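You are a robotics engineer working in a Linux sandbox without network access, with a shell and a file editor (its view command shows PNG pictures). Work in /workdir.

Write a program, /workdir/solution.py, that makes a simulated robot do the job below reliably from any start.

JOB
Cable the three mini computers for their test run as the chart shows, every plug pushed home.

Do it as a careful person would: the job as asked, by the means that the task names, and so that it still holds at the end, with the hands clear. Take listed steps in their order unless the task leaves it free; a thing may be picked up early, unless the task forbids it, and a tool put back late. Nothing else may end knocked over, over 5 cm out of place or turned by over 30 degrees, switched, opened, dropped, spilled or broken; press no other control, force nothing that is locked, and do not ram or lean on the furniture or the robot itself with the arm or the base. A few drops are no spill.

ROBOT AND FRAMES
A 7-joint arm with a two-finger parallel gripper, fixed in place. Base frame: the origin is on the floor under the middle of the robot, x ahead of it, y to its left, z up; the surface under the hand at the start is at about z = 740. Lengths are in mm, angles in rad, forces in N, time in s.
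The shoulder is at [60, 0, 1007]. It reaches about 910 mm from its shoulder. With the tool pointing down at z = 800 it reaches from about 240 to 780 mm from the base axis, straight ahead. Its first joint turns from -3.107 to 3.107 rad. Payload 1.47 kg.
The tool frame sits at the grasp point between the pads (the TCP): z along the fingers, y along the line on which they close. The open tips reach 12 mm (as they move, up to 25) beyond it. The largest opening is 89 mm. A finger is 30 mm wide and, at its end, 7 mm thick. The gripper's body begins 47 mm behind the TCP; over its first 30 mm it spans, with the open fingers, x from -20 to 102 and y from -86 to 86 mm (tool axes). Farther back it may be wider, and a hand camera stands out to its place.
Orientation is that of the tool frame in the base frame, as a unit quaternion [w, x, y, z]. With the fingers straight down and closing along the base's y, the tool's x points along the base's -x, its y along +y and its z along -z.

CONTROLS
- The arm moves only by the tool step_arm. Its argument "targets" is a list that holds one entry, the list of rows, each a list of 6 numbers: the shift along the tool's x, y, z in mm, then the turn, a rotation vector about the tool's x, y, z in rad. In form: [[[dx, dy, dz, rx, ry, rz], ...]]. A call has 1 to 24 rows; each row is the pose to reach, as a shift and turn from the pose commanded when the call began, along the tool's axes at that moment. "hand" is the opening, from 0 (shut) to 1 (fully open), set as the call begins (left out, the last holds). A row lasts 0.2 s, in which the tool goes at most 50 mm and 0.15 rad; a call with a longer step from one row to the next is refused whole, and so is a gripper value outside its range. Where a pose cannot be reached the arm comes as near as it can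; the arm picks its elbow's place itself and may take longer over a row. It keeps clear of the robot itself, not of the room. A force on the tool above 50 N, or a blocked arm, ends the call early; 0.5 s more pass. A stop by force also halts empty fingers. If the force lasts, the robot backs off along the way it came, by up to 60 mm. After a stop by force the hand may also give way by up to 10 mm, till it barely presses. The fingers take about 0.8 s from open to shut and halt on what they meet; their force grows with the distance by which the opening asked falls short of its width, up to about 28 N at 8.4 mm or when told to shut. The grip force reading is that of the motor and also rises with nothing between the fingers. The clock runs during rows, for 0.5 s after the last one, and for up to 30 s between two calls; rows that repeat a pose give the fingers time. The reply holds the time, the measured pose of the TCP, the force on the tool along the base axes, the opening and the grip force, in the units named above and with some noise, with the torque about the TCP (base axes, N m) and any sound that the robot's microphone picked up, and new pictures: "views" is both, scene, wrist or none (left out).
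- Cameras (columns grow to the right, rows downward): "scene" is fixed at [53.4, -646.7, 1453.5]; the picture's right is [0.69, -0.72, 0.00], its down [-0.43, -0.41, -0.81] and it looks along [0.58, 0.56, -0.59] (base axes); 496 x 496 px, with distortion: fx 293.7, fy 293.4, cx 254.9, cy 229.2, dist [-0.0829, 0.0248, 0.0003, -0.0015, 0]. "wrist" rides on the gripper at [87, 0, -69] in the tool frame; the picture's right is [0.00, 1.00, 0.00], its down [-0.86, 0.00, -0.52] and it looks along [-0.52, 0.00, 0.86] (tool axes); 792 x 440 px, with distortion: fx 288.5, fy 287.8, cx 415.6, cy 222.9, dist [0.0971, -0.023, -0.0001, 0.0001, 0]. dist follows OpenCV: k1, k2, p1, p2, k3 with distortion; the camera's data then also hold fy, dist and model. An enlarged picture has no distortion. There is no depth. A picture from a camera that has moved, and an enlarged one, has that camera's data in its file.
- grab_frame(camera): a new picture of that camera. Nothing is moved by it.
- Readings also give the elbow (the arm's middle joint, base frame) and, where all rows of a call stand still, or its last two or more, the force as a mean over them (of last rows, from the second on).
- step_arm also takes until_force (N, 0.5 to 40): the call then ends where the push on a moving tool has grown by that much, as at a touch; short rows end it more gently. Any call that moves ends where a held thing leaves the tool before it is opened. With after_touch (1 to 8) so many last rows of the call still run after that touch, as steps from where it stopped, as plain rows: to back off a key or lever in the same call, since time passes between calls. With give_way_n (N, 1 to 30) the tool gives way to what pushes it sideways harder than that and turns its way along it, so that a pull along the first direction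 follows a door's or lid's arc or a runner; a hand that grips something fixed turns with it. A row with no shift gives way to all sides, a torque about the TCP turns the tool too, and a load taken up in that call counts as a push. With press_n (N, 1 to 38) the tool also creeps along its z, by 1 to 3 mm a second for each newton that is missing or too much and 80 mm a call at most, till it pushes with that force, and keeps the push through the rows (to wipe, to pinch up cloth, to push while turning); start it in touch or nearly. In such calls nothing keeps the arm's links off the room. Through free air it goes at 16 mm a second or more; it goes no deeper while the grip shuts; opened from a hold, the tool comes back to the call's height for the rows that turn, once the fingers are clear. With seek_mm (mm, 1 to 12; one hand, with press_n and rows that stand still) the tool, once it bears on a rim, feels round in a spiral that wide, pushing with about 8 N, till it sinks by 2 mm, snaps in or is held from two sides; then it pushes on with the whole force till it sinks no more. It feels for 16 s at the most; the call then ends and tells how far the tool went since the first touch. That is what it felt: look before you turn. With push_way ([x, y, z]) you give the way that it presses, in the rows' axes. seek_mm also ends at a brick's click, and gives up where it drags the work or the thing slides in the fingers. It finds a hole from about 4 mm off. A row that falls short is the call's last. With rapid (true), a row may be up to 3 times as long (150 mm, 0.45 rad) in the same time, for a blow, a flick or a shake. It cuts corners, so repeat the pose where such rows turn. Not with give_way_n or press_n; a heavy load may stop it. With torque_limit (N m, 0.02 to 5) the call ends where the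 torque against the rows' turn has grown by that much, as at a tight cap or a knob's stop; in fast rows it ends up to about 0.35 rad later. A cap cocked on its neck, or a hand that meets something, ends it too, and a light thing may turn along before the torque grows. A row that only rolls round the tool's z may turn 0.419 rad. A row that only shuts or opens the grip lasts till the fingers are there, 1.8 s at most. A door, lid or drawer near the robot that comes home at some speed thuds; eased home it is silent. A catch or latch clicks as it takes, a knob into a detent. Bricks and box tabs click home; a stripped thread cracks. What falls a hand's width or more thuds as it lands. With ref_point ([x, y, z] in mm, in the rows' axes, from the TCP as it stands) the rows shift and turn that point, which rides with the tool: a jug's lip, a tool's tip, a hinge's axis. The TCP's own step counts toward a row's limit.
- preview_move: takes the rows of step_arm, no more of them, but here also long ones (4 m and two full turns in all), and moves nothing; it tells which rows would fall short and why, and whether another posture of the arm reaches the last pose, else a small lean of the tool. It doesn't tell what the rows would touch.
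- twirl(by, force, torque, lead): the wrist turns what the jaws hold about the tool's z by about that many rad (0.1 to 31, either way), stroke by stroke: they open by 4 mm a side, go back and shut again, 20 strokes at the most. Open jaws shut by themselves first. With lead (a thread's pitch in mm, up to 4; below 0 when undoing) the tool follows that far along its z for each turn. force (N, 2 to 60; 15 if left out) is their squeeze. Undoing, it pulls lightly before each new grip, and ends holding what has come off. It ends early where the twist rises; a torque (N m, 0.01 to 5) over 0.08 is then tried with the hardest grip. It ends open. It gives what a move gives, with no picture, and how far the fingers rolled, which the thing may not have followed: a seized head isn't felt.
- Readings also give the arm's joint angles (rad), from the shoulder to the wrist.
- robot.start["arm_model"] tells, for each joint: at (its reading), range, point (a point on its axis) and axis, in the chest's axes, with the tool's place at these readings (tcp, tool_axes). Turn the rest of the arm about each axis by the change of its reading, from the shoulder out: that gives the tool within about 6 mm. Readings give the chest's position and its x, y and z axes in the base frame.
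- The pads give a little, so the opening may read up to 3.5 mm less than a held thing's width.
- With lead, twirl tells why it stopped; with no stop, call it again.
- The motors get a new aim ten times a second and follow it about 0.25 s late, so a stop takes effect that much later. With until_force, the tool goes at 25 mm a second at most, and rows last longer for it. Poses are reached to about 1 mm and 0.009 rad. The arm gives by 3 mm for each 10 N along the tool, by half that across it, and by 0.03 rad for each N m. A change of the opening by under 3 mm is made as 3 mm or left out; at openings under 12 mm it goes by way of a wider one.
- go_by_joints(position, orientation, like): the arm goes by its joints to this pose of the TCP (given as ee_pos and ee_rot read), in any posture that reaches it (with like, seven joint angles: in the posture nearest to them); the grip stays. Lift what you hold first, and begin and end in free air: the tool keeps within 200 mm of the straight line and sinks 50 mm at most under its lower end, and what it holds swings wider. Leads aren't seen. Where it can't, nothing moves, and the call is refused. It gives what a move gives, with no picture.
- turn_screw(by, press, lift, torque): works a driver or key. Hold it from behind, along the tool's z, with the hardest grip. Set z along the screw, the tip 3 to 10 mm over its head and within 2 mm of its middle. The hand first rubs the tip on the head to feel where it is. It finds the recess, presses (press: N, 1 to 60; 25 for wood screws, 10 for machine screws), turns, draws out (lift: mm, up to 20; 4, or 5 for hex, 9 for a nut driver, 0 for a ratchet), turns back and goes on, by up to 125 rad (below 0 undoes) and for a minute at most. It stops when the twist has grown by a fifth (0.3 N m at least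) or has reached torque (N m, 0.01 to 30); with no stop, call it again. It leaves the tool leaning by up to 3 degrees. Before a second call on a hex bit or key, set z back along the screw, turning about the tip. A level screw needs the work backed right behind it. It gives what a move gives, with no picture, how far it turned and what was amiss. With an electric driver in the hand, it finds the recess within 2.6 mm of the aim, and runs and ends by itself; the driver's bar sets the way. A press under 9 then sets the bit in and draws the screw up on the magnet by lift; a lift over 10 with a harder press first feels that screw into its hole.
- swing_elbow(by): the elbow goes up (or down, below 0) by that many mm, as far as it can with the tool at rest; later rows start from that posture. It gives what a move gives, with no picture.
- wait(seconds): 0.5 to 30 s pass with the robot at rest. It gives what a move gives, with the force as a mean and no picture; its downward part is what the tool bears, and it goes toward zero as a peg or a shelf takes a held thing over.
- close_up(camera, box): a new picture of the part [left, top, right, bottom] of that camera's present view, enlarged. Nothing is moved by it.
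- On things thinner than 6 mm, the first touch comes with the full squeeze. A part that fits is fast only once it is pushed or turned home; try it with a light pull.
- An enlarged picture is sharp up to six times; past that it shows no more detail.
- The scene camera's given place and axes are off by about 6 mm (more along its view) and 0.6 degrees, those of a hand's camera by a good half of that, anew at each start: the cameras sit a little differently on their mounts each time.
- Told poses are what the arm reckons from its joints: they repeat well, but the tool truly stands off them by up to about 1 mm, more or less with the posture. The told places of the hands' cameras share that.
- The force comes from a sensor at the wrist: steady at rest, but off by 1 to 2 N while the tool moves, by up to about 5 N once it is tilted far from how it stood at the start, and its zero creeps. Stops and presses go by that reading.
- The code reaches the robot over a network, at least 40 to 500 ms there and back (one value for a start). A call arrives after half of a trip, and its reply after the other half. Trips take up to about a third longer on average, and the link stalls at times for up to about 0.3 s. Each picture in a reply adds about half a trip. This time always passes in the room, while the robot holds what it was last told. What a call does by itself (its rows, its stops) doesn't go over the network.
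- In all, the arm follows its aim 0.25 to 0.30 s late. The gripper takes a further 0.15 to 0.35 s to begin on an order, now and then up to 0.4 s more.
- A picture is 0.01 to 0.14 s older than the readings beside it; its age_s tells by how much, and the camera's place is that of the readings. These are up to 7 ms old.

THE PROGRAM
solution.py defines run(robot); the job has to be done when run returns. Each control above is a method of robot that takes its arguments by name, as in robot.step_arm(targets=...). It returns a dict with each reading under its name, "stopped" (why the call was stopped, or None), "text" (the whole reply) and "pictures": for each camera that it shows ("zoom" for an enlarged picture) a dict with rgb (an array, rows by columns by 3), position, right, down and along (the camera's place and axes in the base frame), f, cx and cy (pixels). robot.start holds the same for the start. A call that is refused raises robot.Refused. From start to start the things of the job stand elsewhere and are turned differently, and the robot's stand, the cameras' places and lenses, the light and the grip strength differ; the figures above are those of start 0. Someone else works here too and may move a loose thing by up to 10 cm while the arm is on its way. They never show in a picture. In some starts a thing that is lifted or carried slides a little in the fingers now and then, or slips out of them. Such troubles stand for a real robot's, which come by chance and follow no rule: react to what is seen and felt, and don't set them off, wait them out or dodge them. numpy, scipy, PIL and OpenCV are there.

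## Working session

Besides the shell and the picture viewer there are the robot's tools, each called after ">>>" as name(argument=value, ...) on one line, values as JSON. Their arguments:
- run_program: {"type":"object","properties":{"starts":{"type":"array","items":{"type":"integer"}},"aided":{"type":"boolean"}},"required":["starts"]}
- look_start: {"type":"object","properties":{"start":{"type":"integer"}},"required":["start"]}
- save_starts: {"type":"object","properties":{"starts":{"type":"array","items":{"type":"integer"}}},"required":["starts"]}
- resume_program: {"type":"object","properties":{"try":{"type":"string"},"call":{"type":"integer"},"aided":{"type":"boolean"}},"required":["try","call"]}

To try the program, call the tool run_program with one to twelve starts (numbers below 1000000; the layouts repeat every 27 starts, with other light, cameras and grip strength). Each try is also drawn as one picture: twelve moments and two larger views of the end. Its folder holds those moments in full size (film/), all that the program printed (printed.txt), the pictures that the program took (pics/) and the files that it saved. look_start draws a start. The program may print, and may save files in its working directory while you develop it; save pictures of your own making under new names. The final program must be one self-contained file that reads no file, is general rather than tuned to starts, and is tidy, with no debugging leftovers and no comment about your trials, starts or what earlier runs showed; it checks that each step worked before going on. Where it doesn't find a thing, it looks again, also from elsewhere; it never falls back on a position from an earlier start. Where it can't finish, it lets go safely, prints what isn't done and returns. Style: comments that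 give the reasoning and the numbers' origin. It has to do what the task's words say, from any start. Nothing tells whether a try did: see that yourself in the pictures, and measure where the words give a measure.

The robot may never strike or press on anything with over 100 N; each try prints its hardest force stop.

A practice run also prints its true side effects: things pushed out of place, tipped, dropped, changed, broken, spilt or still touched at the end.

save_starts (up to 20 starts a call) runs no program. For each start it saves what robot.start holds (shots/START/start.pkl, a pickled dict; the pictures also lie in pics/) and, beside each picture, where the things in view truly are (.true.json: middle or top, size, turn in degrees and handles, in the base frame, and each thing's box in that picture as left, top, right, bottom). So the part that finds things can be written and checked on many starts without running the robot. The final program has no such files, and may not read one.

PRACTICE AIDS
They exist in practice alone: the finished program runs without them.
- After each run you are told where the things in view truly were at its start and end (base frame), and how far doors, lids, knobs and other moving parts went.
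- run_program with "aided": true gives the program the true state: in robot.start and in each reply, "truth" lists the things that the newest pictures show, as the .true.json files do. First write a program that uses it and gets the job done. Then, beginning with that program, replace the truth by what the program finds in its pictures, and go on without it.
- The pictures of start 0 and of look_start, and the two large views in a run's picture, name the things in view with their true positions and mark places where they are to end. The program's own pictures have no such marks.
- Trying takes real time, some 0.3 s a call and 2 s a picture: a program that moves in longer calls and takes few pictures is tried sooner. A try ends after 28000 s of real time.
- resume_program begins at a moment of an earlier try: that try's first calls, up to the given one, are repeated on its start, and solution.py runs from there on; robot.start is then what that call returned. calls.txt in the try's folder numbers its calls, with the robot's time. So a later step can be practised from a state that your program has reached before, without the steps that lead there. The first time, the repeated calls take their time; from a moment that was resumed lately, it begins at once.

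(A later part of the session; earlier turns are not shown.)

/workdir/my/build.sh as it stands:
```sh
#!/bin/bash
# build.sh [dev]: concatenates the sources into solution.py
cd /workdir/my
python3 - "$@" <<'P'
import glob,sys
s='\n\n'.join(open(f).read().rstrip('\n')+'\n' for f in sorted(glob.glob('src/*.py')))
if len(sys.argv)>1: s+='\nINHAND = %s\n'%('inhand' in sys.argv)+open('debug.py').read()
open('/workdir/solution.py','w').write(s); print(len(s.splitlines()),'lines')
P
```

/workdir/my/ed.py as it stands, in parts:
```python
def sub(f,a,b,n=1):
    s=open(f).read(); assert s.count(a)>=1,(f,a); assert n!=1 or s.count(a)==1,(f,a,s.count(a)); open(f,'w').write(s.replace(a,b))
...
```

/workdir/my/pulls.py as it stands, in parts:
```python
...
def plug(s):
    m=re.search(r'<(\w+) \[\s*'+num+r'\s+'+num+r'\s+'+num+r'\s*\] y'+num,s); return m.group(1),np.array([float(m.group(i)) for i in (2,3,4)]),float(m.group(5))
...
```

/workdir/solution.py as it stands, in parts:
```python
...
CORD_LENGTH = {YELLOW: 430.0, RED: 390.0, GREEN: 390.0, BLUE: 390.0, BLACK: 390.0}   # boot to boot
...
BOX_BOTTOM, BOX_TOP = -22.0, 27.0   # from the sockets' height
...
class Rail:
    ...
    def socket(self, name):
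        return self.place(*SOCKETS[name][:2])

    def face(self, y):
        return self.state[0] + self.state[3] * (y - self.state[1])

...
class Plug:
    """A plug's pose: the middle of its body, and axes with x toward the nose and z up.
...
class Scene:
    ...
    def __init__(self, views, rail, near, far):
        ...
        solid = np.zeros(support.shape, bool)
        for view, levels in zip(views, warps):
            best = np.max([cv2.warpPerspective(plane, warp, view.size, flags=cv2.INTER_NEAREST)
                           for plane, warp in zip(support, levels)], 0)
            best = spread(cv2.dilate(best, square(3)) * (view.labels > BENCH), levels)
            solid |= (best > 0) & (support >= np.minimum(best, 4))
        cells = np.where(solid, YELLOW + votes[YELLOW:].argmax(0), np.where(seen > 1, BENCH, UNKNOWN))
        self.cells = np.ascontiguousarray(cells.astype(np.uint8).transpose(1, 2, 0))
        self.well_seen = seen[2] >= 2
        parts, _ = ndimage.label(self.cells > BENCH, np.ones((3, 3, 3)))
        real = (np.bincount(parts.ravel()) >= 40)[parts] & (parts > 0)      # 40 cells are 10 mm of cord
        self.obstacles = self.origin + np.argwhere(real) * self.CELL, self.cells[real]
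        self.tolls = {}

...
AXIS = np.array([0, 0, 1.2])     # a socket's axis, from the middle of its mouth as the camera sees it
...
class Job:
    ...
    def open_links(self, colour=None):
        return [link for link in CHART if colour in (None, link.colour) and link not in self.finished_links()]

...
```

```bash
cd /workdir/my; sed -n 950,1330p /workdir/solution.py
```

```text
    return best


# ---------------------------------------------------------------- the job

CARRY = 85.0         # height of a carried plug above the bench: over the boxes and the arched cords
EYE = 228.0          # height of the camera for a survey: the open fingers pass 50 mm over the boxes
COLUMNS = np.array([360, 215, 70])      # of a survey of the whole bench, to each side of the green computer
TUG = 11.0           # N; twice what it takes to slide a cord through a tangle
STEPS = 70           # fourteen plugs, and four more tries for each
EASY = 4.0           # a grasp that costs more has something under a finger
LOST = 25.0          # a trace that costs more has left its cord: that is 125 mm over bare bench
TILTS = (0.08, 0.16, 0.24, 0.32, 0.4)    # forward: that adds reach, and keeps the hand off the boxes
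AXIS = np.array([0, 0, 1.2])     # a socket's axis, from the middle of its mouth as the camera sees it

Lead = namedtuple("Lead", "colour ends path")    # the left end first; the path runs from it
Held = namedtuple("Held", "plug centre tilt flipped")    # its centre in the tool's axes; the tool's tilt against it
Option = namedtuple("Option", "cost plug socket side grasp")


def distance(a, b):
    return np.linalg.norm(a.centre - b.centre)


def pose_for(held, centre, yaw, roll=0.0):
    """The tool's pose that holds the plug level at centre."""
    tool = frame(yaw, 0, roll) @ tool_frame(0, held.tilt, flipped=held.flipped)
    return centre - tool @ held.centre, tool


class Job:
    def __init__(self, robot):
        self.arm = Arm(robot)
        self.rail = None
        self.plugged = {}         # socket's name: the plug in it
        self.leads = []           # the leads that still have a loose end, as last seen
        self.tried = defaultdict(list)    # for each link, its fruitless steps since the last success
        self.used = []            # where the fingers have taken hold or missed since the last success
        self.doubtful = set()     # sockets whose plugs may not be home
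        self.sure = set()         # and those whose plugs have been heard or felt to be home
        self.woven = set()        # links whose leads are woven into each other
        self.stirred = False      # a tangled lead has been moved, and its neighbours with it
        self.surveys = 0

    # ------------------------------------------------------------ looking

    def look_from(self, x, y, height=EYE, tilts=(-0.25, -0.1, 0.05, 0.2, 0.35), retreat=230):
        """A picture from above this spot.  Out of reach, the hand tilts forward and retreats to keep it in view."""
        arm, green = self.arm, self.rail.state[1]
        for tilt in tilts:
            eye = np.array([max(x - retreat * (tilt - tilts[0]), self.rail.face(y) - 350),
                            np.clip(y, green - 420, green + 420), self.rail.bench + height])
            yaw = arm.side * max(arm.side * np.arctan2(eye[1], eye[0] + 70) + 0.2, 0)    # off the wrist's stop
            tool = tool_frame(yaw, tilt)
            tcp = eye - tool @ CAMERA_SEAT
            if arm.posture(tcp, tool, arm.side) is not None:
                break
        return arm.look(tcp, tool)

    def turn_to(self, y):
        """Ready the wrist for looking at the bench around y."""
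        self.arm.take_side(self.arm.side if y * self.arm.side < 80 else -self.arm.side)

    def look_along(self, offsets):
        """Two staggered rows of pictures, at these distances from the green computer."""
        face, green = self.rail.state[:2]
        jitter = 25 * (self.surveys % 3 - 1)
        spots = [((face - 130, green + y + 30 + jitter), (face - 335, green + y - 30 + jitter)) for y in offsets]
        return [self.look_from(*spot) for k, pair in enumerate(spots) for spot in pair[::(-1) ** k]]

    def look_at_sockets(self):
        """The boxes from five sides and 230 mm off, for the calibration."""
        side = self.arm.side
        target = self.rail.state[:3] + (0, 200 if side < 0 else -130, 0)
        views = []
        for yaw, tilt, roll in ((0, 0.5, 0), (0.7 * side, 0.3, 0), (0, 0, 0), (0, 0.3, 0.4), (0, 0.3, -0.4)):
            tool = tool_frame(yaw, tilt, roll)
            views.append(self.arm.look(target - tool @ (CAMERA_SEAT + 230 * np.array([-0.45, 0, 0.89])), tool))
        return views

    def prepare(self):
        """Find the rail, calibrate arm and camera on its sockets, and find the leads."""
        arm = self.arm
        for x, y in ((380, 0), (340, -60), (420, 60), (400, -130)):
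            arm.model.errors[:] = 0
            arm.take_side(arm.side, anew=True)
            self.rail = Rail.find(arm.look(np.array([x, y, 1000.0]), tool_frame(0, 0.6)), 740.0)
            if self.rail is None:
                continue
            sockets, bench = [], []
            for first in (True, False):
                if not first:
                    arm.take_side(-arm.side)
                sockets += self.look_at_sockets()
                bench += self.look_along(-arm.side * COLUMNS)
            if self.rail.calibrate(sockets + bench, arm.model):
                arm.note(arm.reply)
                self.take_stock(bench, COLOURS)
                self.find_weaves()
                return True
        return False

    def take_stock(self, views, colours, middle=None):
        """Carve the scene, all of it or the part around middle, and bring the leads up to date."""
        face, green = self.rail.state[:2]
        right, left = (green - 520, green + 540) if middle is None else (middle - 280, middle + 280)
        views = [view if view.labels is not None else view.label(self.rail) for view in views]
        scene = Scene(views, self.rail, (face - Rail.DEPTH, right), (face + 40, left))
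        found = []
        for colour in colours:
            leads = self.pair_up(scene, colour)
            earlier = [lead for lead in self.leads if lead.colour == colour]
            for lead in leads[:len(earlier)]:
                earlier.remove(min(earlier, key=lambda old: self.change(old, lead.ends)))
            earlier = earlier[:len(self.open_links(colour)) - len(leads)]
            self.leads = [lead for lead in self.leads if lead.colour != colour] + leads + earlier
            found += leads
        return scene, found

    @staticmethod
    def change(lead, ends):
        """How unlike the lead's last places these two plugs lie: from 0 to about 10."""
        return min(sum(min(distance(a, b) / 12, 4.5) + distance(a, b) / 300 for a, b in zip(lead.ends, order))
                   for order in (ends, ends[::-1]))

    def loose_plugs(self, scene, colour):
        """At the bench's edge the floor can pass for a poor likeness of a black plug."""
        return [plug for plug in scene.find_plugs(colour) if (plug.score > 0.45 or self.depth(plug.centre) < 360)
                and all(distance(plug, seated) > 16 for seated in self.plugged.values())]

    def pair_up(self, scene, colour):
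        """Which plugs belong to one lead: by its cord, and by where its ends lay before."""
        links = self.open_links(colour)
        if not links:
            return []
        plugs = [self.plugged[name] for link in links for name in link[1:] if name in self.plugged]
        plugs += self.loose_plugs(scene, colour)[:2 * len(links) + 2]
        # With all of them in sight they must pair up; otherwise a pair has to prove itself.
        worth = 100 if len(plugs) >= 2 * len(links) else LOST + 4
        pairs = []
        for i, a in enumerate(plugs[:-1]):
            for b, (cost, path) in zip(plugs[i + 1:], scene.trace(a, plugs[i + 1:])):
                folded = 2 + min(abs(distance(a, b) - 42) / 8 + abs(wrap(a.yaw - b.yaw)) / 0.25, 8)
                prior = min([folded] + [self.change(lead, (a, b)) for lead in self.leads if lead.colour == colour])
                if bool(a.socket) != bool(b.socket):
                    # A plug that still lies where another lead ended belongs to that lead.
                    prior += 12 * any(distance(b, end) < 8 for lead in self.leads if a not in lead.ends
                                      and lead.colour == colour for end in lead.ends)
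                if cost > LOST:
                    cost, path = LOST, np.array([a.tail, b.tail])
                # Left is as the plugs point while the lead is folded, and along the rail once it is spread.
                ends, across = (a, b), np.cross((0, 0, 1), a.axes[:, 0] + b.axes[:, 0]) + (0, distance(a, b) / 100, 0)
                if (a.centre - b.centre) @ across < 0:
                    ends, path = (b, a), path[::-1]
                if not (a.socket and b.socket):
                    pairs.append((cost + prior - 8 * (a.score + b.score - 1.7) - worth, Lead(colour, ends, path)))
        choices = (choice for count in range(len(links) + 1) for choice in itertools.combinations(pairs, count)
                   if len({plug for _, lead in choice for plug in lead.ends}) == 2 * count)
        return [lead for _, lead in min(choices, key=lambda choice: sum(cost for cost, _ in choice))]

    def survey(self, link, lead):
        """Look closely at where the lead was: (scene, the lead as it lies now or None)."""
        views, scene = [], None
        for attempt in range(3):
            x, y, _ = np.mean([plug.centre for plug in lead.ends if not plug.socket], 0)
            face = self.rail.face(y)
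            x = min(x, face - 95)       # any nearer, the wrist would come close to the wall
            self.surveys += 1
            self.turn_to(y)
            # No two views share a row or a column, or parallel cords would leave ghosts between them.
            spread = (-1) ** self.surveys * (1 + 0.25 * attempt)
            spots = [(x - 15, -55, EYE), (x - 150, -125, 250), (face - 310, -50, 270),
                     (face - 335, 110, 270), (x - 130, 15, EYE), (x - 60, 95, EYE)]
            # The lead may have been moved meanwhile, so old pictures are a last resort.
            views = views * (attempt == 2) + [self.look_from(at, y + spread * dy, height) for at, dy, height in spots]
            scene, found = self.take_stock(views, [link.colour], y)
            found = [new for new in found if self.serves(new, link)]
            if found:
                new = min(found, key=lambda new: self.change(lead, new.ends))
                loose = [plug for plug in new.ends if not plug.socket]
                clear = all(plug.score > 0.55 and abs(plug.centre[1] - y) < 130 for plug in loose)
                # Among like leads a begun one must be traced, and another should be the one that was meant.
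                alone, begun = len(self.open_links(link.colour)) == 1, len(loose) == 1
                meant = alone or begun or (attempt > 0 and link not in self.woven) or self.change(lead, new.ends) < 4
                if attempt == 2 or (clear and meant and (alone or not begun or len(new.path) > 2)):
                    return scene, new
                lead = new if meant else lead
        return scene, None

    def survey_all(self):
        self.surveys += 1
        self.stirred = False
        views = []
        for side in (self.arm.side, -self.arm.side):
            self.arm.take_side(side)
            views += self.look_along(-side * COLUMNS)
        return self.take_stock(views, COLOURS)

    def inspect(self):
        """Look down on the seated plugs, and doubt those whose rear ends are not where they belong."""
        views = []
        for side in (self.arm.side, -self.arm.side):
            self.arm.take_side(side)
            for y in self.rail.state[1] + 45 - side * np.array([305, 220, 130, 45]):
                views.append(self.look_from(self.rail.face(y) - 80, y, EYE, (0.05, 0.2, 0.35), 0).label(self.rail))
        out = np.array([0, 1, 2.5, 4, 6, 8, 10])
        for name, link in LINK_OF.items():
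            plug = self.home(name, link.colour)
            near = sorted(views, key=lambda view: abs(view.position[1] - plug.centre[1]))[:2]
            likeness = np.array([Plug(plug.colour, plug.centre + AXIS / 2 - d * plug.axes[:, 0], plug.axes).likeness(near)
                                 for d in out])
            if name not in self.plugged and likeness.max() > 0.6:      # a plug has stuck there unnoticed
                ends = [end for lead in self.leads if self.serves(lead, link) for end in lead.ends if not end.socket]
                self.seat(plug, min(ends, key=lambda end: distance(end, plug), default=None))
                self.doubtful.add(name)
            elif name in self.plugged:
                # Cords may hide a plug, so one that was sure has to look like an empty socket, which scores -1.3.
                if likeness[out < 2].max() < (-0.9 if name in self.sure else max(likeness[out > 2].max(), 0.35)):
                    self.doubtful.add(name)

    def seat(self, plug, loose):
        """Note that the loose end of a lead is now this plug in its socket."""
        self.plugged[plug.socket] = plug
        leads = [lead._replace(ends=tuple(plug if end is loose else end for end in lead.ends)) for lead in self.leads]
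        self.leads = [lead for lead in leads if not all(end.socket for end in lead.ends)]

    # ------------------------------------------------------------ planning

    def depth(self, points):
        """How far in front of the rail."""
        return self.rail.face(points[..., 1]) - points[..., 0]

    def finished_links(self):
        return [link for link in CHART if link.left in self.plugged and link.right in self.plugged]

    def open_links(self, colour=None):
        return [link for link in CHART if colour in (None, link.colour) and link not in self.finished_links()]

    def begun_links(self):
        return [link for link in CHART if (link.left in self.plugged) != (link.right in self.plugged)]

    def serves(self, lead, link):
        return lead.colour == link.colour and (
            {plug.socket for plug in lead.ends if plug.socket} == {name for name in link[1:] if name in self.plugged})

    def home(self, name, colour):
        """The plug as it sits when it is home: its body flush with the box."""
        axes = frame(-self.rail.state[3])
        plug = Plug(colour, self.rail.socket(name) - axes[:, 0] * BODY / 2, axes)
        plug.socket, plug.score = name, 0.9
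        return plug

    def covering(self, link, lead):
        """How much of the lead would lie under the link's cord, which arches out like half an ellipse."""
        left, right = self.rail.socket(link.left), self.rail.socket(link.right)
        span = left[1] - right[1]
        axes = BODY + BOOT + 0.45 * np.sqrt(CORD_LENGTH[link.colour] ** 2 - span ** 2) + 25, span / 2 + 30
        points = np.r_[[plug.centre for plug in lead.ends], lead.path]
        radius = np.linalg.norm((points - (left + right) / 2)[:, :2] / axes, axis=1)
        under = np.clip((1.15 - radius) / 0.3, 0, 1)
        return under[:2].sum() + 0.5 * under[2:].mean()

    def is_tight(self, link):
        """Has its cord less than 100 mm to spare?  Two bends and a turn round another cord take that much."""
        return CORD_LENGTH[link.colour] - np.linalg.norm(self.rail.socket(link.left) - self.rail.socket(link.right)) < 100

    def find_weaves(self):
        """Two folded leads that merely overlap cross twice.  Four crossings hold them together."""
        leads = sorted(self.leads, key=lambda lead: -lead.path[:, 1].mean())
        jobs = [job for colour in COLOURS
                for job in zip(self.open_links(colour), (lead for lead in leads if lead.colour == colour))]
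        pairs = [(crossings(one.path, other.path), {a, b}) for (a, one), (b, other) in itertools.combinations(jobs, 2)]
        for count, links in sorted(pairs, key=lambda pair: -pair[0]):
            # Leads with cord to spare reach their sockets all the same.  A third one across a weave is part of it.
            if (count >= 4 and any(map(self.is_tight, links))) or (count >= 2 and links & self.woven):
                self.woven |= links

    def rank(self, link):
        """Woven leads go first, while there is room.  The last of them has the longest way round, so it needs slack."""
        return 2 if link not in self.woven else 1 - self.is_tight(link)

    def choose(self):
        """The next link and its lead: one that is begun, else the first in the order that buries least."""
        begun = self.begun_links()
        waiting = [(link, lead) for link in sorted(begun, key=lambda link: len(self.tried[link]))
                   for lead in self.leads if self.serves(lead, link)]
        if waiting and len(self.tried[waiting[0][0]]) < 6:
            return waiting[0]
        links = [link for link in self.open_links() if link not in begun]
        fitting = [[k for k, lead in enumerate(self.leads) if self.serves(lead, link)] for link in links]
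        fitting = [ks + [None] * (len(ks) < len(self.open_links(link.colour))) * 1 for ks, link in zip(fitting, links)]
        best = np.inf, waiting[0] if waiting else (None, None)
        for picks in itertools.product(*fitting):
            jobs = [(link, self.leads[k]) for link, k in zip(links, picks) if k is not None]
            if not jobs or len(set(picks) - {None}) < len(jobs):
                continue
            cover = np.array([[self.covering(link, lead) + 3 * (self.rank(link) > self.rank(later))
                               for later, lead in jobs] for link, _ in jobs])
            orders = np.array(list(itertools.permutations(range(len(jobs)))))
            # A lead that has been worked on keeps its turn, but gives it up from the third fruitless step on.
            tries = np.array([len(self.tried[link]) for link, _ in jobs])
            costs = ((tries - 2.5) / 2 * (tries > 0))[orders[:, 0]]
            for i, j in itertools.combinations(range(len(jobs)), 2):
                costs += cover[orders[:, i], orders[:, j]]
            # Like leads go to the nearest links.
            travel = sum(abs(plug.centre[1] - self.rail.socket(name)[1]) ** 2 / 200 ** 2
                         for link, lead in jobs for plug, name in zip(lead.ends, link[1:]))
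            cost = costs.min() + travel + 100 * (len(links) - len(jobs))
            if cost < best[0]:
                best = cost, jobs[orders[costs.argmin(), 0]]
        return best[1]

    def fixed(self):
        """Points on what the hand must not touch: the rail and the seated plugs."""
        box = lattice(np.linspace(-1.8, 1, 8), (-1, 0, 1), (-1, 1)).reshape(-1, 3)
        return np.concatenate([self.rail.shell()] + [plug.centre + box * plug.half for plug in self.plugged.values()])

    def tilts(self, things, side):
        """The tilts at which the arm reaches all of these things, and can push on those in sockets."""
        def reaches(thing, tilt):
            tcp, tool = Grasp(6.5, (5, 5), tilt, flipped=not side).pose(thing, self.rail.bench)
            aim = tcp + thing.axes[:, 0] * 16 * bool(thing.socket)      # 40 N take an aim that much deeper
            return self.arm.posture(aim, tool, side) is not None

        # Flipped, it takes 0.3 rad to keep the camera 25 mm clear of the monitor's screen.
        return [tilt for tilt in TILTS[0 if side else 3:] if all(reaches(thing, tilt) for thing in things)]

    def best_option(self, link, lead, scene):
        """Which end to take, with the wrist at which side, and how."""
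        todo = [name for name in link[1:] if name not in self.plugged]
        options = []
        for plug, name in zip([plug for plug in lead.ends if not plug.socket], todo):
            home = self.home(name, link.colour)
            cost = distance(plug, home) / 200 + 3 * plug.on_side
            if len(todo) == 2:
                # Once this end is in, the cord's spring turns the other outward, which fixes the wrist's side.
                other, side = (link.right, -1) if name == link.left else (link.left, 1)
                cost += 2 * (not self.tilts([self.home(other, link.colour)], side))
            for side in (self.arm.side, -self.arm.side, 0):
                tilts = self.tilts([plug, home], side)
                if tilts:
                    grasp = plan_grasp(plug, scene, self.fixed(), BACKS, GAPS, tilts[::2], not side)
                    # From 30 degrees of roll on, the fingers would turn a video plug on its side.
                    grasp.cost += EASY * (plug.kind is VIDEO and abs(plug.roll) > 0.4)
                    grasp.cost += EASY * any(np.linalg.norm(plug.centre - place) < 5 for place in self.used)
                    options.append(Option(cost + grasp.cost + 1.5 * (not side), plug, name, side, grasp))
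                    break
        return min(options, key=lambda option: option.cost + 10 * (option.grasp.cost > EASY), default=None)

    def crowding(self, lead, plugs, scene, steps):
        """What it costs to shift these ends of a lead by each of the steps: they belong on open bench."""
        points = scene.obstacles[0]
        # An end's own half of the cord goes with it; crossing the other half would twist the lead.
        own = [lead.path[::1 if plug is lead.ends[0] else -1][:len(lead.path) // 2 + 1] for plug in plugs]
        own += [plug.centre + np.outer(np.arange(-24, 15, 4), plug.axes[:, 0]) for plug in plugs]
        points = points[cKDTree(np.concatenate(own)).query(points)[0] > plugs[0].half[1] + 4][::3]
        spots = np.array([plug.centre + steps for plug in plugs])
        room, depth = np.linalg.norm(points[:, :2] - spots[..., None, :2], axis=-1), self.depth(spots)
        costs = np.clip((48 - room) / 20, 0, 1).sum(-1) / 15 + np.linalg.norm(steps, axis=1) / 100
        costs += np.maximum(75 - depth, 0) + np.maximum(depth - 260, 0) / 5
        costs += np.maximum(np.linalg.norm(spots[..., :2], axis=-1) - 720, 0) + 50 * (scene.at(spots) == UNKNOWN)
        for end in lead.ends:
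            if end.socket:      # the cord has to reach, and its spring takes the plug some 50 mm back to the rail
                costs += np.maximum(np.linalg.norm(spots - end.tail, axis=-1) - CORD_LENGTH[end.colour] + 40, 0)
                costs += np.maximum(75 + 50 - depth, 0) / 10
                # Laid on the side away from its socket, the plug would curl the cord, which then twists it over.
                goal, = (self.rail.socket(name) for name in LINK_OF[end.socket][1:] if name != end.socket)
                costs += np.maximum(100 - (spots - end.tail)[..., 1] * np.sign(goal - end.tail)[1], 0) / 20
        return np.mean(costs + [4 * self.fenced(lead, scene, places) for places in spots], 0)

    def barred(self, lead, scene, starts, steps):
        """For each of these steps from its start: is the arch of a finished link in the way?"""
        points, colours = (part[::3] for part in scene.obstacles)
        done = [link.colour for link in self.finished_links()]
        points = points[np.isin(colours, done) & (points[:, 2] > self.rail.bench + 18)
                        & (cKDTree(lead.path).query(points)[0] > 10)
                        & (cKDTree([end.centre for end in lead.ends]).query(points)[0] > 25)]
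        points, steps = (points[:, None] - starts)[..., :2], np.array(steps)[..., :2]
        along = np.clip(np.sum(points * steps, -1) / np.sum(steps ** 2, -1), 0, 1)
        near = np.linalg.norm(points - along[..., None] * steps, axis=-1) < FINGER
        return np.sum(near & (along > 0), 0) > 13      # some 10 mm of cord
```

```bash
cd /workdir/my; sed -n 1330,1720p /workdir/solution.py
```

```text
        return np.sum(near & (along > 0), 0) > 13      # some 10 mm of cord

    def fenced(self, lead, scene, places):
        """Would a plug at these places lie under an arch, or between it and the rail?"""
        return self.barred(lead, scene, places + (15, 0, 0), (-150, 0, 0)) & (self.depth(places) < 220)

    def is_buried(self, link, lead, scene):
        """Does it lie under arches, with no end plugged in?  Lifted from there it would wind round them.

        A woven lead cannot be drawn out instead: its plugs would jam in the weave.
        """
        loose = np.array([end.centre for end in lead.ends if not end.socket])
        return len(loose) == 2 and link not in self.woven and self.fenced(lead, scene, loose).any()

    # ------------------------------------------------------------ handling

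    def holds(self, thing):
        """Is it between the fingers in any way: on its side, by its boot or across its corners?"""
        return 0.55 < self.arm.opening / (2 * thing.half[1]) < 1.35

    def holds_squarely(self, plug):
        # The round nose of a power plug does not mind how it is rolled.
        return -1.6 < self.arm.opening - plug.kind.width < (4.2 if plug.kind is POWER else 1.6)

    def withdraw(self, opening):
        """Let go and rise clear."""
        arm = self.arm
        arm.grip(max(opening, arm.opening + 5))
        arm.rise(self.rail.bench + TIP + HOVER + 15, self.rail.face(arm.tcp[1]) - 60)

    def hover(self, thing, grasp):
        tcp, tool = grasp.pose(thing, self.rail.bench)
        return self.arm.look(tcp + grasp.entry - HOVER * tool[:, 2] / -tool[2, 2], tool).label(self.rail)

    def close_on(self, thing, grasp):
        """From hovering over it, go down and shut the fingers.  False if something was in the way."""
        arm = self.arm
        tcp, tool = grasp.pose(thing, self.rail.bench)
        dip = min(thing.dip, thing.centre[2] - self.rail.bench)
        over = tcp - tool[:, 2] * (dip + (15 if grasp.entry.any() else 16))     # the tips just above it
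        arm.grip(grasp.opening(thing))
        if not arm.move(over + grasp.entry, tool, guard=TOUCH):
            return False
        if not arm.settle(over, tool, TOUCH, min(0.6 * min(grasp.gaps), 1.3)):
            return False
        arm.move(tcp, tool, stride=2, guard=4)      # the bench is hard: only 10 mm a second meet it gently
        # Resting on a cord the tips still have the upper half of a plug between them.
        if not arm.is_at(tcp, tool, 2.5 if grasp.shallow else 5.5):
            return False
        arm.grip(0)
        return True

    def take(self, thing, grasp):
        """Grasp it and bring it back under where the fingers came down."""
        arm = self.arm
        if self.close_on(thing, grasp) and self.holds(thing):
            centre = (thing.centre - arm.tcp) @ arm.tool * (1, 0, 1)
            held = Held(thing, centre, np.arcsin(arm.tool[:, 2] @ heading(thing.yaw)) - thing.pitch, grasp.flipped)
            # Low, it passes under arched cords; if a finger meets a lying one, higher.
            exit_at = (arm.tcp + grasp.entry)[:2]
            for rise in (6, 11) if grasp.entry.any() else ():
                arm.move(arm.tcp + (0, 0, rise), guard=TOUCH)
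                if arm.move(np.r_[exit_at, arm.tcp[2]], guard=TOUCH):
                    break
            return held
        self.used.append(thing.centre)
        self.withdraw(grasp.opening(thing))
        return None

    def pick(self, option, scene, wary):
        """Lift the plug, if a last look shows it still there."""
        arm, plug = self.arm, option.plug
        arm.take_side(option.side)
        view = self.hover(plug, option.grasp)
        if plug.likeness([view]) < (0.5 * plug.score - 0.1 if wary else -0.3):
            return None
        held = self.take(plug.fit(scene.views + [view], self.rail.bench), option.grasp)
        if held:
            arm.move(arm.tcp + (0, 0, self.rail.bench + CARRY - plug.centre[2]), guard=TOUCH)
        return held

    def tipping_pose(self, held, centre, sense):
        """Where to let go so that a plug on its side falls flat, or None."""
        # Rolled by 49 degrees it is past its balance.  23 mm up, hand and forearm still clear the bench.
        for roll, yaw in itertools.product((0.85 * sense, -0.85 * sense), (held.plug.yaw, 0.0)):
            tcp, tool = pose_for(held, np.r_[centre[:2], self.rail.bench + 23], yaw, roll)
            clear = tool[0, 2] > -0.15 and (depth_in_hand((self.fixed() - tcp) @ tool, 25) < -8).all()
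            if clear and self.arm.posture(tcp, tool, 0 if held.flipped else self.arm.side) is not None:
                return tcp, tool
        return None

    def put_down(self, held, centre, sense=1):
        """Lay the plug flat on the bench there, or where the cord lets it go."""
        arm, plug = self.arm, held.plug
        plug.axes = arm.tool @ tool_frame(0, held.tilt, flipped=held.flipped).T      # as it points now
        on_side = plug.kind is not POWER and abs(arm.opening - plug.kind.height) < 1.2
        tipping = on_side and self.tipping_pose(held, centre, sense)
        tcp, tool = tipping or pose_for(held, np.r_[centre[:2], self.rail.bench + plug.half[2] + 2], plug.yaw)
        if arm.opening > CORD_RADIUS:
            arm.move(np.r_[tcp[:2], max(arm.tcp[2], tcp[2] + 60)], tool, guard=TOUCH)
            arm.move(np.r_[arm.tcp[:2], tcp[2] + 14], guard=4)
            arm.move(np.r_[arm.tcp[:2], tcp[2]], stride=1.5, guard=4)
        plug.centre = np.r_[(arm.tcp + arm.tool @ held.centre)[:2], self.rail.bench + plug.half[2]]
        if tipping:
            arm.grip(plug.kind.height + 9)
            arm.move(arm.tcp - arm.tool[:, 2] * 35, stride=5, guard=TOUCH)
            arm.move(arm.tcp + (0, 0, 70), tool_frame(plug.yaw, held.tilt, flipped=held.flipped), guard=TOUCH)
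        self.withdraw(2 * plug.half[1] + 10)

    def feed(self, way, rest, limit):
        """Push on, each time 9 N harder than the plug resists, up to the limit.  True once it has snapped home."""
        arm = self.arm
        for _ in range(14):
            force = (rest - arm.force) @ way
            if "snap" in arm.heard or force > limit or arm.opening < 3:
                break
            if not arm.push(way * min(force + 9, limit + 4), rest):
                break
        return "snap" in arm.heard

    def push_home(self, way, rest):
        """The snap comes a millimetre before the plug is flush, so one more push follows it."""
        arm = self.arm
        if self.feed(way, rest, 36.5):       # plugs take up to about 35 N
            arm.push(way * np.clip((rest - arm.force) @ way + 8, 20, 36), rest)
        return "snap" in arm.heard

    def is_caught(self, rest):
        """Is the nose in a socket?  Then the hand cannot step aside."""
        arm = self.arm
        aside = arm.tool[:, 1] * 7
        arm.push(aside, rest)
        caught = (rest - arm.force) @ unit(aside) > 3.5
        arm.ease(rest)
        return caught

    def enter(self, mouth, tool, way, rest):
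        """Bring the nose into the socket; mouth is the TCP's place when it meets the face."""
        arm = self.arm
        arm.move(mouth + way * 8, tool, stride=1.5, guard=3.5)
        touch = (arm.tcp - mouth) @ way
        # A nose that has found its socket slides on under a light push; on the rim it stands.
        if self.feed(way, rest, 13) or (arm.tcp - mouth) @ way > max(touch, 0) + 3 or self.is_caught(rest):
            return True
        arm.move(mouth + way * (touch - 1.5), tool, stride=2)
        arm.stay(9, press_n=12, push_way=(way @ arm.tool).tolist(), seek_mm=7)
        return "snap" in arm.heard or self.is_caught(rest)

    def carry(self, tcp, tool):
        """Take a held plug there, at this height.  Its cord may have to slide through a tangle."""
        arm = self.arm
        rest, beyond = arm.force, tcp + (0, np.copysign(25, tcp[1] - arm.tcp[1]), 0)     # to win some slack
        if arm.move(tcp, tool, guard=TOUCH):
            return True
        arm.move(beyond, tool, guard=max(TUG - np.linalg.norm(arm.force - rest), 1))
        return (arm.tcp - tcp) @ (beyond - tcp) > 0 and arm.move(tcp, tool, guard=TOUCH)

    def insert(self, held, name):
        """Carry the plug to the socket and push it in.  False: it is still in the hand, or lost."""
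        arm, home = self.arm, self.home(name, held.plug.colour)
        tcp, tool = pose_for(held, home.centre + AXIS, home.yaw)
        way = home.axes[:, 0]
        mouth = tcp - way * home.kind.nose
        front = mouth - way * 10      # room for a plug that has slid forward in the fingers
        above = front + (0, 0, CARRY - SOCKET_HEIGHT)
        if not (self.holds_squarely(home) and self.carry(above, tool) and self.holds_squarely(home)):
            return False
        if arm.move(front, tool, guard=TOUCH) and arm.settle(front, tool, TOUCH, 0.7) and self.holds_squarely(home):
            rest = arm.force
            arm.heard.discard("snap")
            inside = self.enter(mouth, tool, way, rest)
            snapped = inside and self.push_home(way, rest)
            arm.ease(rest)
            # A plug that has slid out of the fingers with its nose in the socket is most likely still there.
            if (snapped or (inside and (arm.opening < 3 or self.is_caught(rest)))
                    or not arm.move(arm.tcp - way * ((arm.tcp - front) @ way), stride=2, guard=6)):
                self.seat(home, held.plug)
                (self.sure if snapped else self.doubtful).add(name)
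                return True
        arm.move(above, guard=TOUCH)
        return False

    def press_again(self, name):
        """Push a seated plug from behind, with the fingers astride its boot.  How far they get tells if it is home."""
        arm, plug = self.arm, self.plugged[name]
        side = max((arm.side, -arm.side), key=lambda side: len(self.tilts([plug], side)))
        tilt = min(self.tilts([plug], side), default=TILTS[-1])
        way, tool = plug.axes[:, 0], tool_frame(plug.yaw, tilt)
        # The fingertips' front corners meet the body's rear face a little under its axis.
        flush = plug.centre + AXIS - (0, 0, 3) - way * BODY / 2 - tool @ (-FINGER, 0, TIP)
        behind = flush - way * (plug.kind.nose + 3)
        arm.take_side(side, anew=True)
        arm.travel(behind + (0, 0, 50), tool, opening=28)
        if arm.move(behind, tool, stride=10, guard=TOUCH) and arm.settle(behind, tool, TOUCH, 0.7):
            arm.grip(9)       # the boot is 8.5 mm thick, the narrowest body 12
            rest = arm.force
            arm.heard.discard("snap")
            met = not arm.move(flush + way * 5, tool, stride=1.5, guard=3.5)
            snapped = met and self.push_home(way, rest)
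            arm.ease(rest)
            # The pads let the fingers get 1 to 3 mm past the rear face of a plug that is home; or they slip off it.
            past, *aside = (arm.tcp - flush) @ plug.axes
            if not snapped and not (met and past > -1 and np.hypot(*aside) < 6):
                self.unplug(plug, tilt)
                return
            self.sure.add(name)
        self.withdraw(20)

    def unplug(self, plug, tilt):
        """A plug that won't go home is drawn out and laid down, to start afresh."""
        arm, link, way = self.arm, LINK_OF[plug.socket], plug.axes[:, 0]
        if link in self.finished_links():
            ends = self.plugged[link.left], self.plugged[link.right]
            self.leads.append(Lead(link.colour, ends, np.array([end.tail for end in ends])))
        del self.plugged[plug.socket]
        self.sure.discard(plug.socket)
        plug.socket = None
        self.tried[link].append("press")
        tcp, tool = Grasp(6.5, (4, 4), tilt).pose(plug, self.rail.bench)
        arm.grip(plug.kind.width + 8)
        arm.move(tcp, tool, stride=3, guard=TOUCH)
        arm.grip(0)
        held = Held(plug, (plug.centre - arm.tcp) @ arm.tool, tilt, False)
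        if arm.move(arm.tcp - way * 30, stride=3, guard=35):
            self.put_down(held, plug.centre - way * 70)
        else:
            self.withdraw(plug.kind.width + 8)

    def handles(self, path, plug, scene, whole):
        """Where the fingers could take hold of a lead, in any posture: (cost, thing, grasp, side, mm from the plug)."""
        things = [(plug, 0, BACKS, GAPS, 0)] if plug.score > 0 and not whole else []      # no score: only a guess
        for k in range(3, len(path) - 3, 3):
            x, y, _ = path[k - 3] - path[k + 3]
            # A cord has no front.  It may lie lower than it seems, and the pads are long enough to reach below it.
            cord = Plug(plug.colour, path[k], frame(np.arctan(y / (x or 1e-9))))
            cord.half, cord.dip = np.array([FINGER, CORD_RADIUS, CORD_RADIUS]), 15.0
            # One end follows the hand best from near by, and both from the middle.
            cost = 2 + 0.1 * abs(k - whole * len(path) / 2) + (path[k, 2] - self.rail.bench) / 25
            things.append((cord, cost, (0,), CORD_GAPS, 5 * k))
        for thing, cost, backs, gaps, length in things:
            cost += EASY * sum(np.linalg.norm((thing.centre - place)[:2]) < 20 for place in self.used)
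            for side in (self.arm.side, -self.arm.side):
                tilts = self.tilts([thing], side)
                if tilts:
                    grasp = plan_grasp(thing, scene, self.fixed(), backs, gaps, tilts[::3], False)
                    if grasp.cost < (EASY if thing is plug else 2 * EASY):
                        yield cost + grasp.cost + 5 * grasp.shallow, thing, grasp, side, length
                    break

    def pull_out(self, link, lead, plug, scene):
        """Draw a plug that can't be taken to its socket from where it lies into the open, if need be by its cord."""
        arm, whole = self.arm, self.is_buried(link, lead, scene) and len(lead.path) > 2
        plugs = lead.ends if whole else [plug]
        order = 1 if plug is lead.ends[0] else -1
        path = lead.path[::order] if len(lead.path) > 2 else scene.trace(plug, [None])[0][1]
        path = ndimage.uniform_filter1d(path, 3, axis=0, mode="nearest")
        lead = lead._replace(path=path[::order])
        away = np.pi + np.clip(plug.yaw, -1.2, 1.2) + np.linspace(-1.2, 1.2, 9)
        steps = np.concatenate([r * heading(away) for r in range(40, 141, 20)])
        crowding, pulls = self.crowding(lead, plugs, scene, steps), []
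        for cost, thing, grasp, side, length in self.handles(path, plug, scene, whole):
            spots = thing.centre + steps
            # The hand has to get there: past the arches, over the bench, in reach, and within the cord's length.
            outmost = path[self.depth(path).argmax()] + steps if whole else spots
            excess = [self.depth(outmost) - Rail.DEPTH + 30, 260 - np.linalg.norm(spots[:, :2], axis=1)]
            excess += [np.linalg.norm(spots - end.tail, axis=1) + length + 15 - CORD_LENGTH[end.colour]
                       for end in lead.ends if end.socket]
            costs = cost + crowding + 12 * self.barred(lead, scene, thing.centre, steps)
            costs += np.maximum(excess, 0).sum(0) / 8
            pulls.append((costs.min(), thing, grasp, side, steps[costs.argmin()]))
        if not pulls:
            return False
        _, thing, grasp, side, step = min(pulls, key=lambda pull: pull[0])
        self.used.append(thing.centre)
        arm.take_side(side)
        self.hover(thing, grasp)
        held = self.take(thing, grasp)
        if held and thing is plug:
            self.put_down(held, plug.centre + step)
        elif held:
            start = arm.tcp
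            arm.move(start + (0, 0, 8), guard=TOUCH)
            if not arm.move(arm.tcp + step, guard=TOUCH):
                arm.move(arm.tcp - 12 * unit(step), guard=2 * TOUCH)
            for end in plugs:
                end.centre = end.centre + (arm.tcp - start) * (1, 1, 0)
            self.withdraw(16)
        return True

    def recover(self, link, scene):
        """A plug that can't be made out is still on its cord: follow that from the other end, and pull."""
        known = [self.plugged[name] for name in link[1:] if name in self.plugged]
        for done in self.finished_links():
            if done.colour == link.colour:
                cost, path = scene.trace(self.plugged[done.left], [self.plugged[done.right]])[0]
                if cost < LOST:
                    scene.forget(path)
        for start in (known or self.loose_plugs(scene, link.colour))[:1]:
            path = scene.trace(start, [None])[0][1]
            along = path[-1] - path[max(len(path) - 4, 0)]
            lost = Plug(link.colour, path[-1] + unit(along) * (BODY / 2 + BOOT), frame(np.arctan2(along[1], along[0])))
            self.pull_out(link, Lead(link.colour, (start, lost), path), lost, scene)

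    def advance(self, link, lead):
        """One step toward this link: plug an end in, or make that possible.  Returns what it did."""
        tried, last = self.tried[link], lead
        scene, lead = self.survey(link, last)
        hidden = lead is None
        if hidden:
            # If it still shows at its place from afar, it lies half hidden there.
            scene, found = self.survey_all()
            lead = next((new for new in found if self.serves(new, link) and self.change(last, new.ends) < 4), None)
        if lead is None:
            if tried.count("search") % 3 == 1:
                self.inspect()
            elif tried.count("search") % 3 == 2:
                self.recover(link, scene)
            return "search"
        others = [other.path for other in self.leads if other is not lead]
        self.stirred |= len(lead.path) < 3 or any(cKDTree(path).query(lead.path)[0].min() < 10 for path in others)
        option = self.best_option(link, lead, scene)
        hard = hidden or option is None or option.grasp.cost > EASY or self.is_buried(link, lead, scene)
        # A plug that is hard to get at is pulled into the open; but what has not helped twice gives way to the other.
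        if tried[-2:] == ["pick"] * 2 or (hard and tried[-2:] != ["pull"] * 2):
            plug = option.plug if option else next(plug for plug in lead.ends if not plug.socket)
            if self.pull_out(link, lead, plug, scene):
                return "pull"
        if option is None or option.grasp.cost > 5 * EASY:
            return "wait"
        plug = option.plug
        held = self.pick(option, scene, wary="pick" not in tried)
        if held and self.insert(held, option.socket):
            self.withdraw(plug.kind.width + 8)
            return "plug"
        if held:
            # The cord has come along, so the plug stays about as far along the rail as it has got.
            spots = lattice(self.rail.face(0) - np.arange(80, 281, 20), self.arm.tcp[1] + np.arange(-120, 121, 20),
                            plug.centre[2:]).reshape(-1, 3)
            costs = self.crowding(lead, [plug], scene, spots - plug.centre)
            if not self.holds_squarely(plug):      # a twisted cord would roll it again if it lay as before
                self.used.append(plug.centre)
                costs += 3 * (cKDTree(self.used).query(spots)[0] < 70)
            self.put_down(held, spots[costs.argmin()], (-1) ** tried.count("pick"))
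        return "pick"

    def work(self, steps):
        """Go on till all plugs are in and have been seen or felt to be home."""
        inspected = False
        for _ in range(steps):
            if self.doubtful:
                self.press_again(self.doubtful.pop())
            elif "pop" in self.arm.heard:
                self.arm.heard.discard("pop")
                self.sure.clear()
                self.inspect()
            elif not self.open_links():
                if inspected:
                    return
                self.inspect()
                inspected = True
            elif self.stirred and not self.begun_links():
                self.survey_all()
            else:
                inspected = False
                link, lead = self.choose()
                if link is None:
                    self.survey_all()
                    continue
                self.tried[link].append(self.advance(link, lead))
                if self.tried[link][-1] == "plug":
                    self.tried[link].clear()
                    self.used.clear()
                elif len(self.tried[link]) % 4 == 0:     # it may be after the wrong thing
                    self.survey_all()


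def run(robot):
    job = Job(robot)
    try:
        if job.prepare():
            job.work(STEPS)
    except robot.Refused as refusal:
        print(f"Stopped, because a move was refused: {refusal}")
        job.arm.grip(min(job.arm.opening + 10, FULLY_OPEN))
    job.arm.travel(np.array([380.0, job.arm.tcp[1] / 2, 1000.0]))
    for link in job.open_links():
        print(f"Not done: {link.left} to {link.right}")
    for name in job.doubtful:
        print(f"Not sure to be home: the plug in {name}")
```

```bash
cd /workdir/my; awk 'length>120 {print FILENAME": "FNR": "$0}' src/*.py; cat ed.py; cat hub.py
```

```text
src/c_rail.py: 86:         return ((points[..., 0] > self.face(points[..., 1]) - margin) & (points[..., 2] < self.state[2] + BOX_TOP + margin)
src/d_scene.py: 245:             self.tolls[start.colour] = (1 - np.minimum(1.5 * own, 1)) * np.where(covered, 0.25, 1).astype(np.float32) - 0.25
src/f_grasp.py: 19:     depth = np.minimum(np.minimum(front + points[..., 0], back - points[..., 0]), opening / 2 + side - abs(points[..., 1]))
src/f_grasp.py: 54:     own = (abs(y) < thing.half[1] + 3.5) & (z < thing.half[2] + 20) & (x < thing.half[0] + 8) & (colours == thing.colour)
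src/g_job.py: 207:             likeness = np.array([Plug(plug.colour, plug.centre + AXIS / 2 - d * plug.axes[:, 0], plug.axes).likeness(near)
src/g_job.py: 262:         return CORD_LENGTH[link.colour] - np.linalg.norm(self.rail.socket(link.left) - self.rail.socket(link.right)) < 100
def sub(f,a,b,n=1):
    s=open(f).read(); assert s.count(a)>=1,(f,a); assert n!=1 or s.count(a)==1,(f,a,s.count(a)); open(f,'w').write(s.replace(a,b))
def between(f,a,b,new):
    s=open(f).read(); i=s.index(a); j=s.index(b,i) if b else len(s); open(f,'w').write(s[:i]+new+s[j:])
A,B,R,D,E,F,G=['/workdir/my/src/%s.py'%n for n in 'a_head b_view c_rail d_scene e_arm f_grasp g_job'.split()]
# hub.py RUN start:green ...: the last inspection picture over the hub, cropped to the black leads
import sys,glob,json,cv2,numpy as np
out=[]
for a in sys.argv[2:]:
    s,g=a.split(':'); g=float(g)
    fs=sorted(glob.glob('/workdir/runs/%s_start%s/pics/*wrist.json'%(sys.argv[1],s)),key=lambda f:int(f.split('/')[-1].split('_')[0]))[-8:]
    f=min(fs,key=lambda f:abs(json.load(open(f))['position'][1]-(g-175)))
    im=cv2.imread(f[:-4]+'png')[:330,110:730]; im=im.copy(); cv2.putText(im,s,(5,20),0,0.7,(0,0,255),2); out.append(im)
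while len(out)%3: out.append(out[0]*0)
cv2.imwrite('w.png',np.vstack([np.hstack(out[k:k+3]) for k in range(0,len(out),3)]))
```

```bash
cd /workdir/my; python3 - <<'P'
exec(open('ed.py').read())
sub(R,'''        return ((points[..., 0] > self.face(points[..., 1]) - margin) & (points[..., 2] < self.state[2] + BOX_TOP + margin)
                & (along > self.ENDS[0] - margin) & (along < self.ENDS[1] + margin))''',
'''        return ((points[..., 0] > self.face(points[..., 1]) - margin)
                & (points[..., 2] < self.state[2] + BOX_TOP + margin)
                & (along > self.ENDS[0] - margin) & (along < self.ENDS[1] + margin))''')
sub(D,'''            self.tolls[start.colour] = (1 - np.minimum(1.5 * own, 1)) * np.where(covered, 0.25, 1).astype(np.float32) - 0.25
''','''            toll = (1 - np.minimum(1.5 * own, 1)) * np.where(covered, 0.25, 1).astype(np.float32)
            self.tolls[start.colour] = toll - 0.25      # counted from the toll outside the scene
''')
sub(F,'''    depth = np.minimum(np.minimum(front + points[..., 0], back - points[..., 0]), opening / 2 + side - abs(points[..., 1]))
''','''    x, y = points[..., 0], points[..., 1]
    depth = np.minimum(np.minimum(front + x, back - x), opening / 2 + side - abs(y))
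''')
sub(F,'''    own = (abs(y) < thing.half[1] + 3.5) & (z < thing.half[2] + 20) & (x < thing.half[0] + 8) & (colours == thing.colour)
''','''    own = (abs(y) < thing.half[1] + 3.5) & (z < thing.half[2] + 20) & (x < thing.half[0] + 8)
    own &= colours == thing.colour
''')
sub(G,'''            likeness = np.array([Plug(plug.colour, plug.centre + AXIS / 2 - d * plug.axes[:, 0], plug.axes).likeness(near)
                                 for d in out])
''','''            centres = plug.centre + AXIS / 2 - np.outer(out, plug.axes[:, 0])
            likeness = np.array([Plug(plug.colour, centre, plug.axes).likeness(near) for centre in centres])
''')
sub(G,'''        return CORD_LENGTH[link.colour] - np.linalg.norm(self.rail.socket(link.left) - self.rail.socket(link.right)) < 100
''','''        span = np.linalg.norm(self.rail.socket(link.left) - self.rail.socket(link.right))
        return CORD_LENGTH[link.colour] - span < 100
''')
sub(G,'''ks + [None] * (len(ks) < len(self.open_links(link.colour))) * 1 for''','''ks + [None] * (len(ks) < len(self.open_links(link.colour))) for''')
P
./build.sh; awk 'length>120' /workdir/solution.py | wc -l; python3 - <<'P'
import ast,re
s=open('/workdir/solution.py').read()
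t=ast.parse(s)
names=set()
for n in ast.walk(t):
    if isinstance(n,(ast.FunctionDef,ast.ClassDef)): names.add(n.name)
    if isinstance(n,ast.Name) and isinstance(n.ctx,ast.Store): names.add(n.id)
    if isinstance(n,ast.arg): names.add(n.arg)
    if isinstance(n,ast.Attribute) and isinstance(n.ctx,ast.Store): names.add(n.attr)
    if isinstance(n,ast.alias): names.add(n.asname or n.name)
print([n for n in names if len(re.findall(r'\b%s\b'%n,s))<2])
exec(compile(s,'s','exec'),{})
P
cp /workdir/solution.py final_v17.py; rm -rf src_v17; cp -r src src_v17; df -h /workdir | tail -1
```

```text
1723 lines
0
['well_seen']
/dev/vda        252G  2.5G   79G   3% /
```

```bash
cd /workdir/my; grep -n well_seen src/*.py debug.py; python3 - <<'P'
exec(open('ed.py').read())
sub(D,'''        self.well_seen = seen[2] >= 2
''','')
P
./build.sh; python3 -c "exec(open('/workdir/solution.py').read())"; cp /workdir/solution.py final_v17.py; rm -rf src_v17; cp -r src src_v17
```

```text
src/d_scene.py:174:        self.well_seen = seen[2] >= 2
debug.py:33:    lab = np.where(occ.any(-1), np.take_along_axis(c, top[..., None], -1)[..., 0], np.where(sc.well_seen, 1, 0))
1722 lines
```

```bash
cd /workdir/my; sed -i 's/np.where(sc.well_seen, 1, 0)/np.where(c[..., 2] > 0, 1, 0)/' debug.py; sed -n 28,36p debug.py; diff /workdir/solution.py final_v17.py && echo same
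```

```text
            return r
        return call
def _topview(sc, k=2):
    c = sc.cells; occ = np.zeros(c.shape, bool); occ[tuple(np.rint((sc.obstacles[0] - sc.origin) / sc.CELL).astype(int).T)] = True
    top = c.shape[2] - 1 - occ[..., ::-1].argmax(-1)
    lab = np.where(occ.any(-1), np.take_along_axis(c, top[..., None], -1)[..., 0], np.where(c[..., 2] > 0, 1, 0))
    im = _PAL[lab].astype(float); h = np.where(occ.any(-1), top, 0)[..., None] / 30.
    im = (im * (1 - h) + h * np.array([255, 0, 255])).astype(np.uint8)
    im = cv2.resize(im[::-1, ::-1], None, fx=k, fy=k, interpolation=cv2.INTER_NEAREST)
same
```

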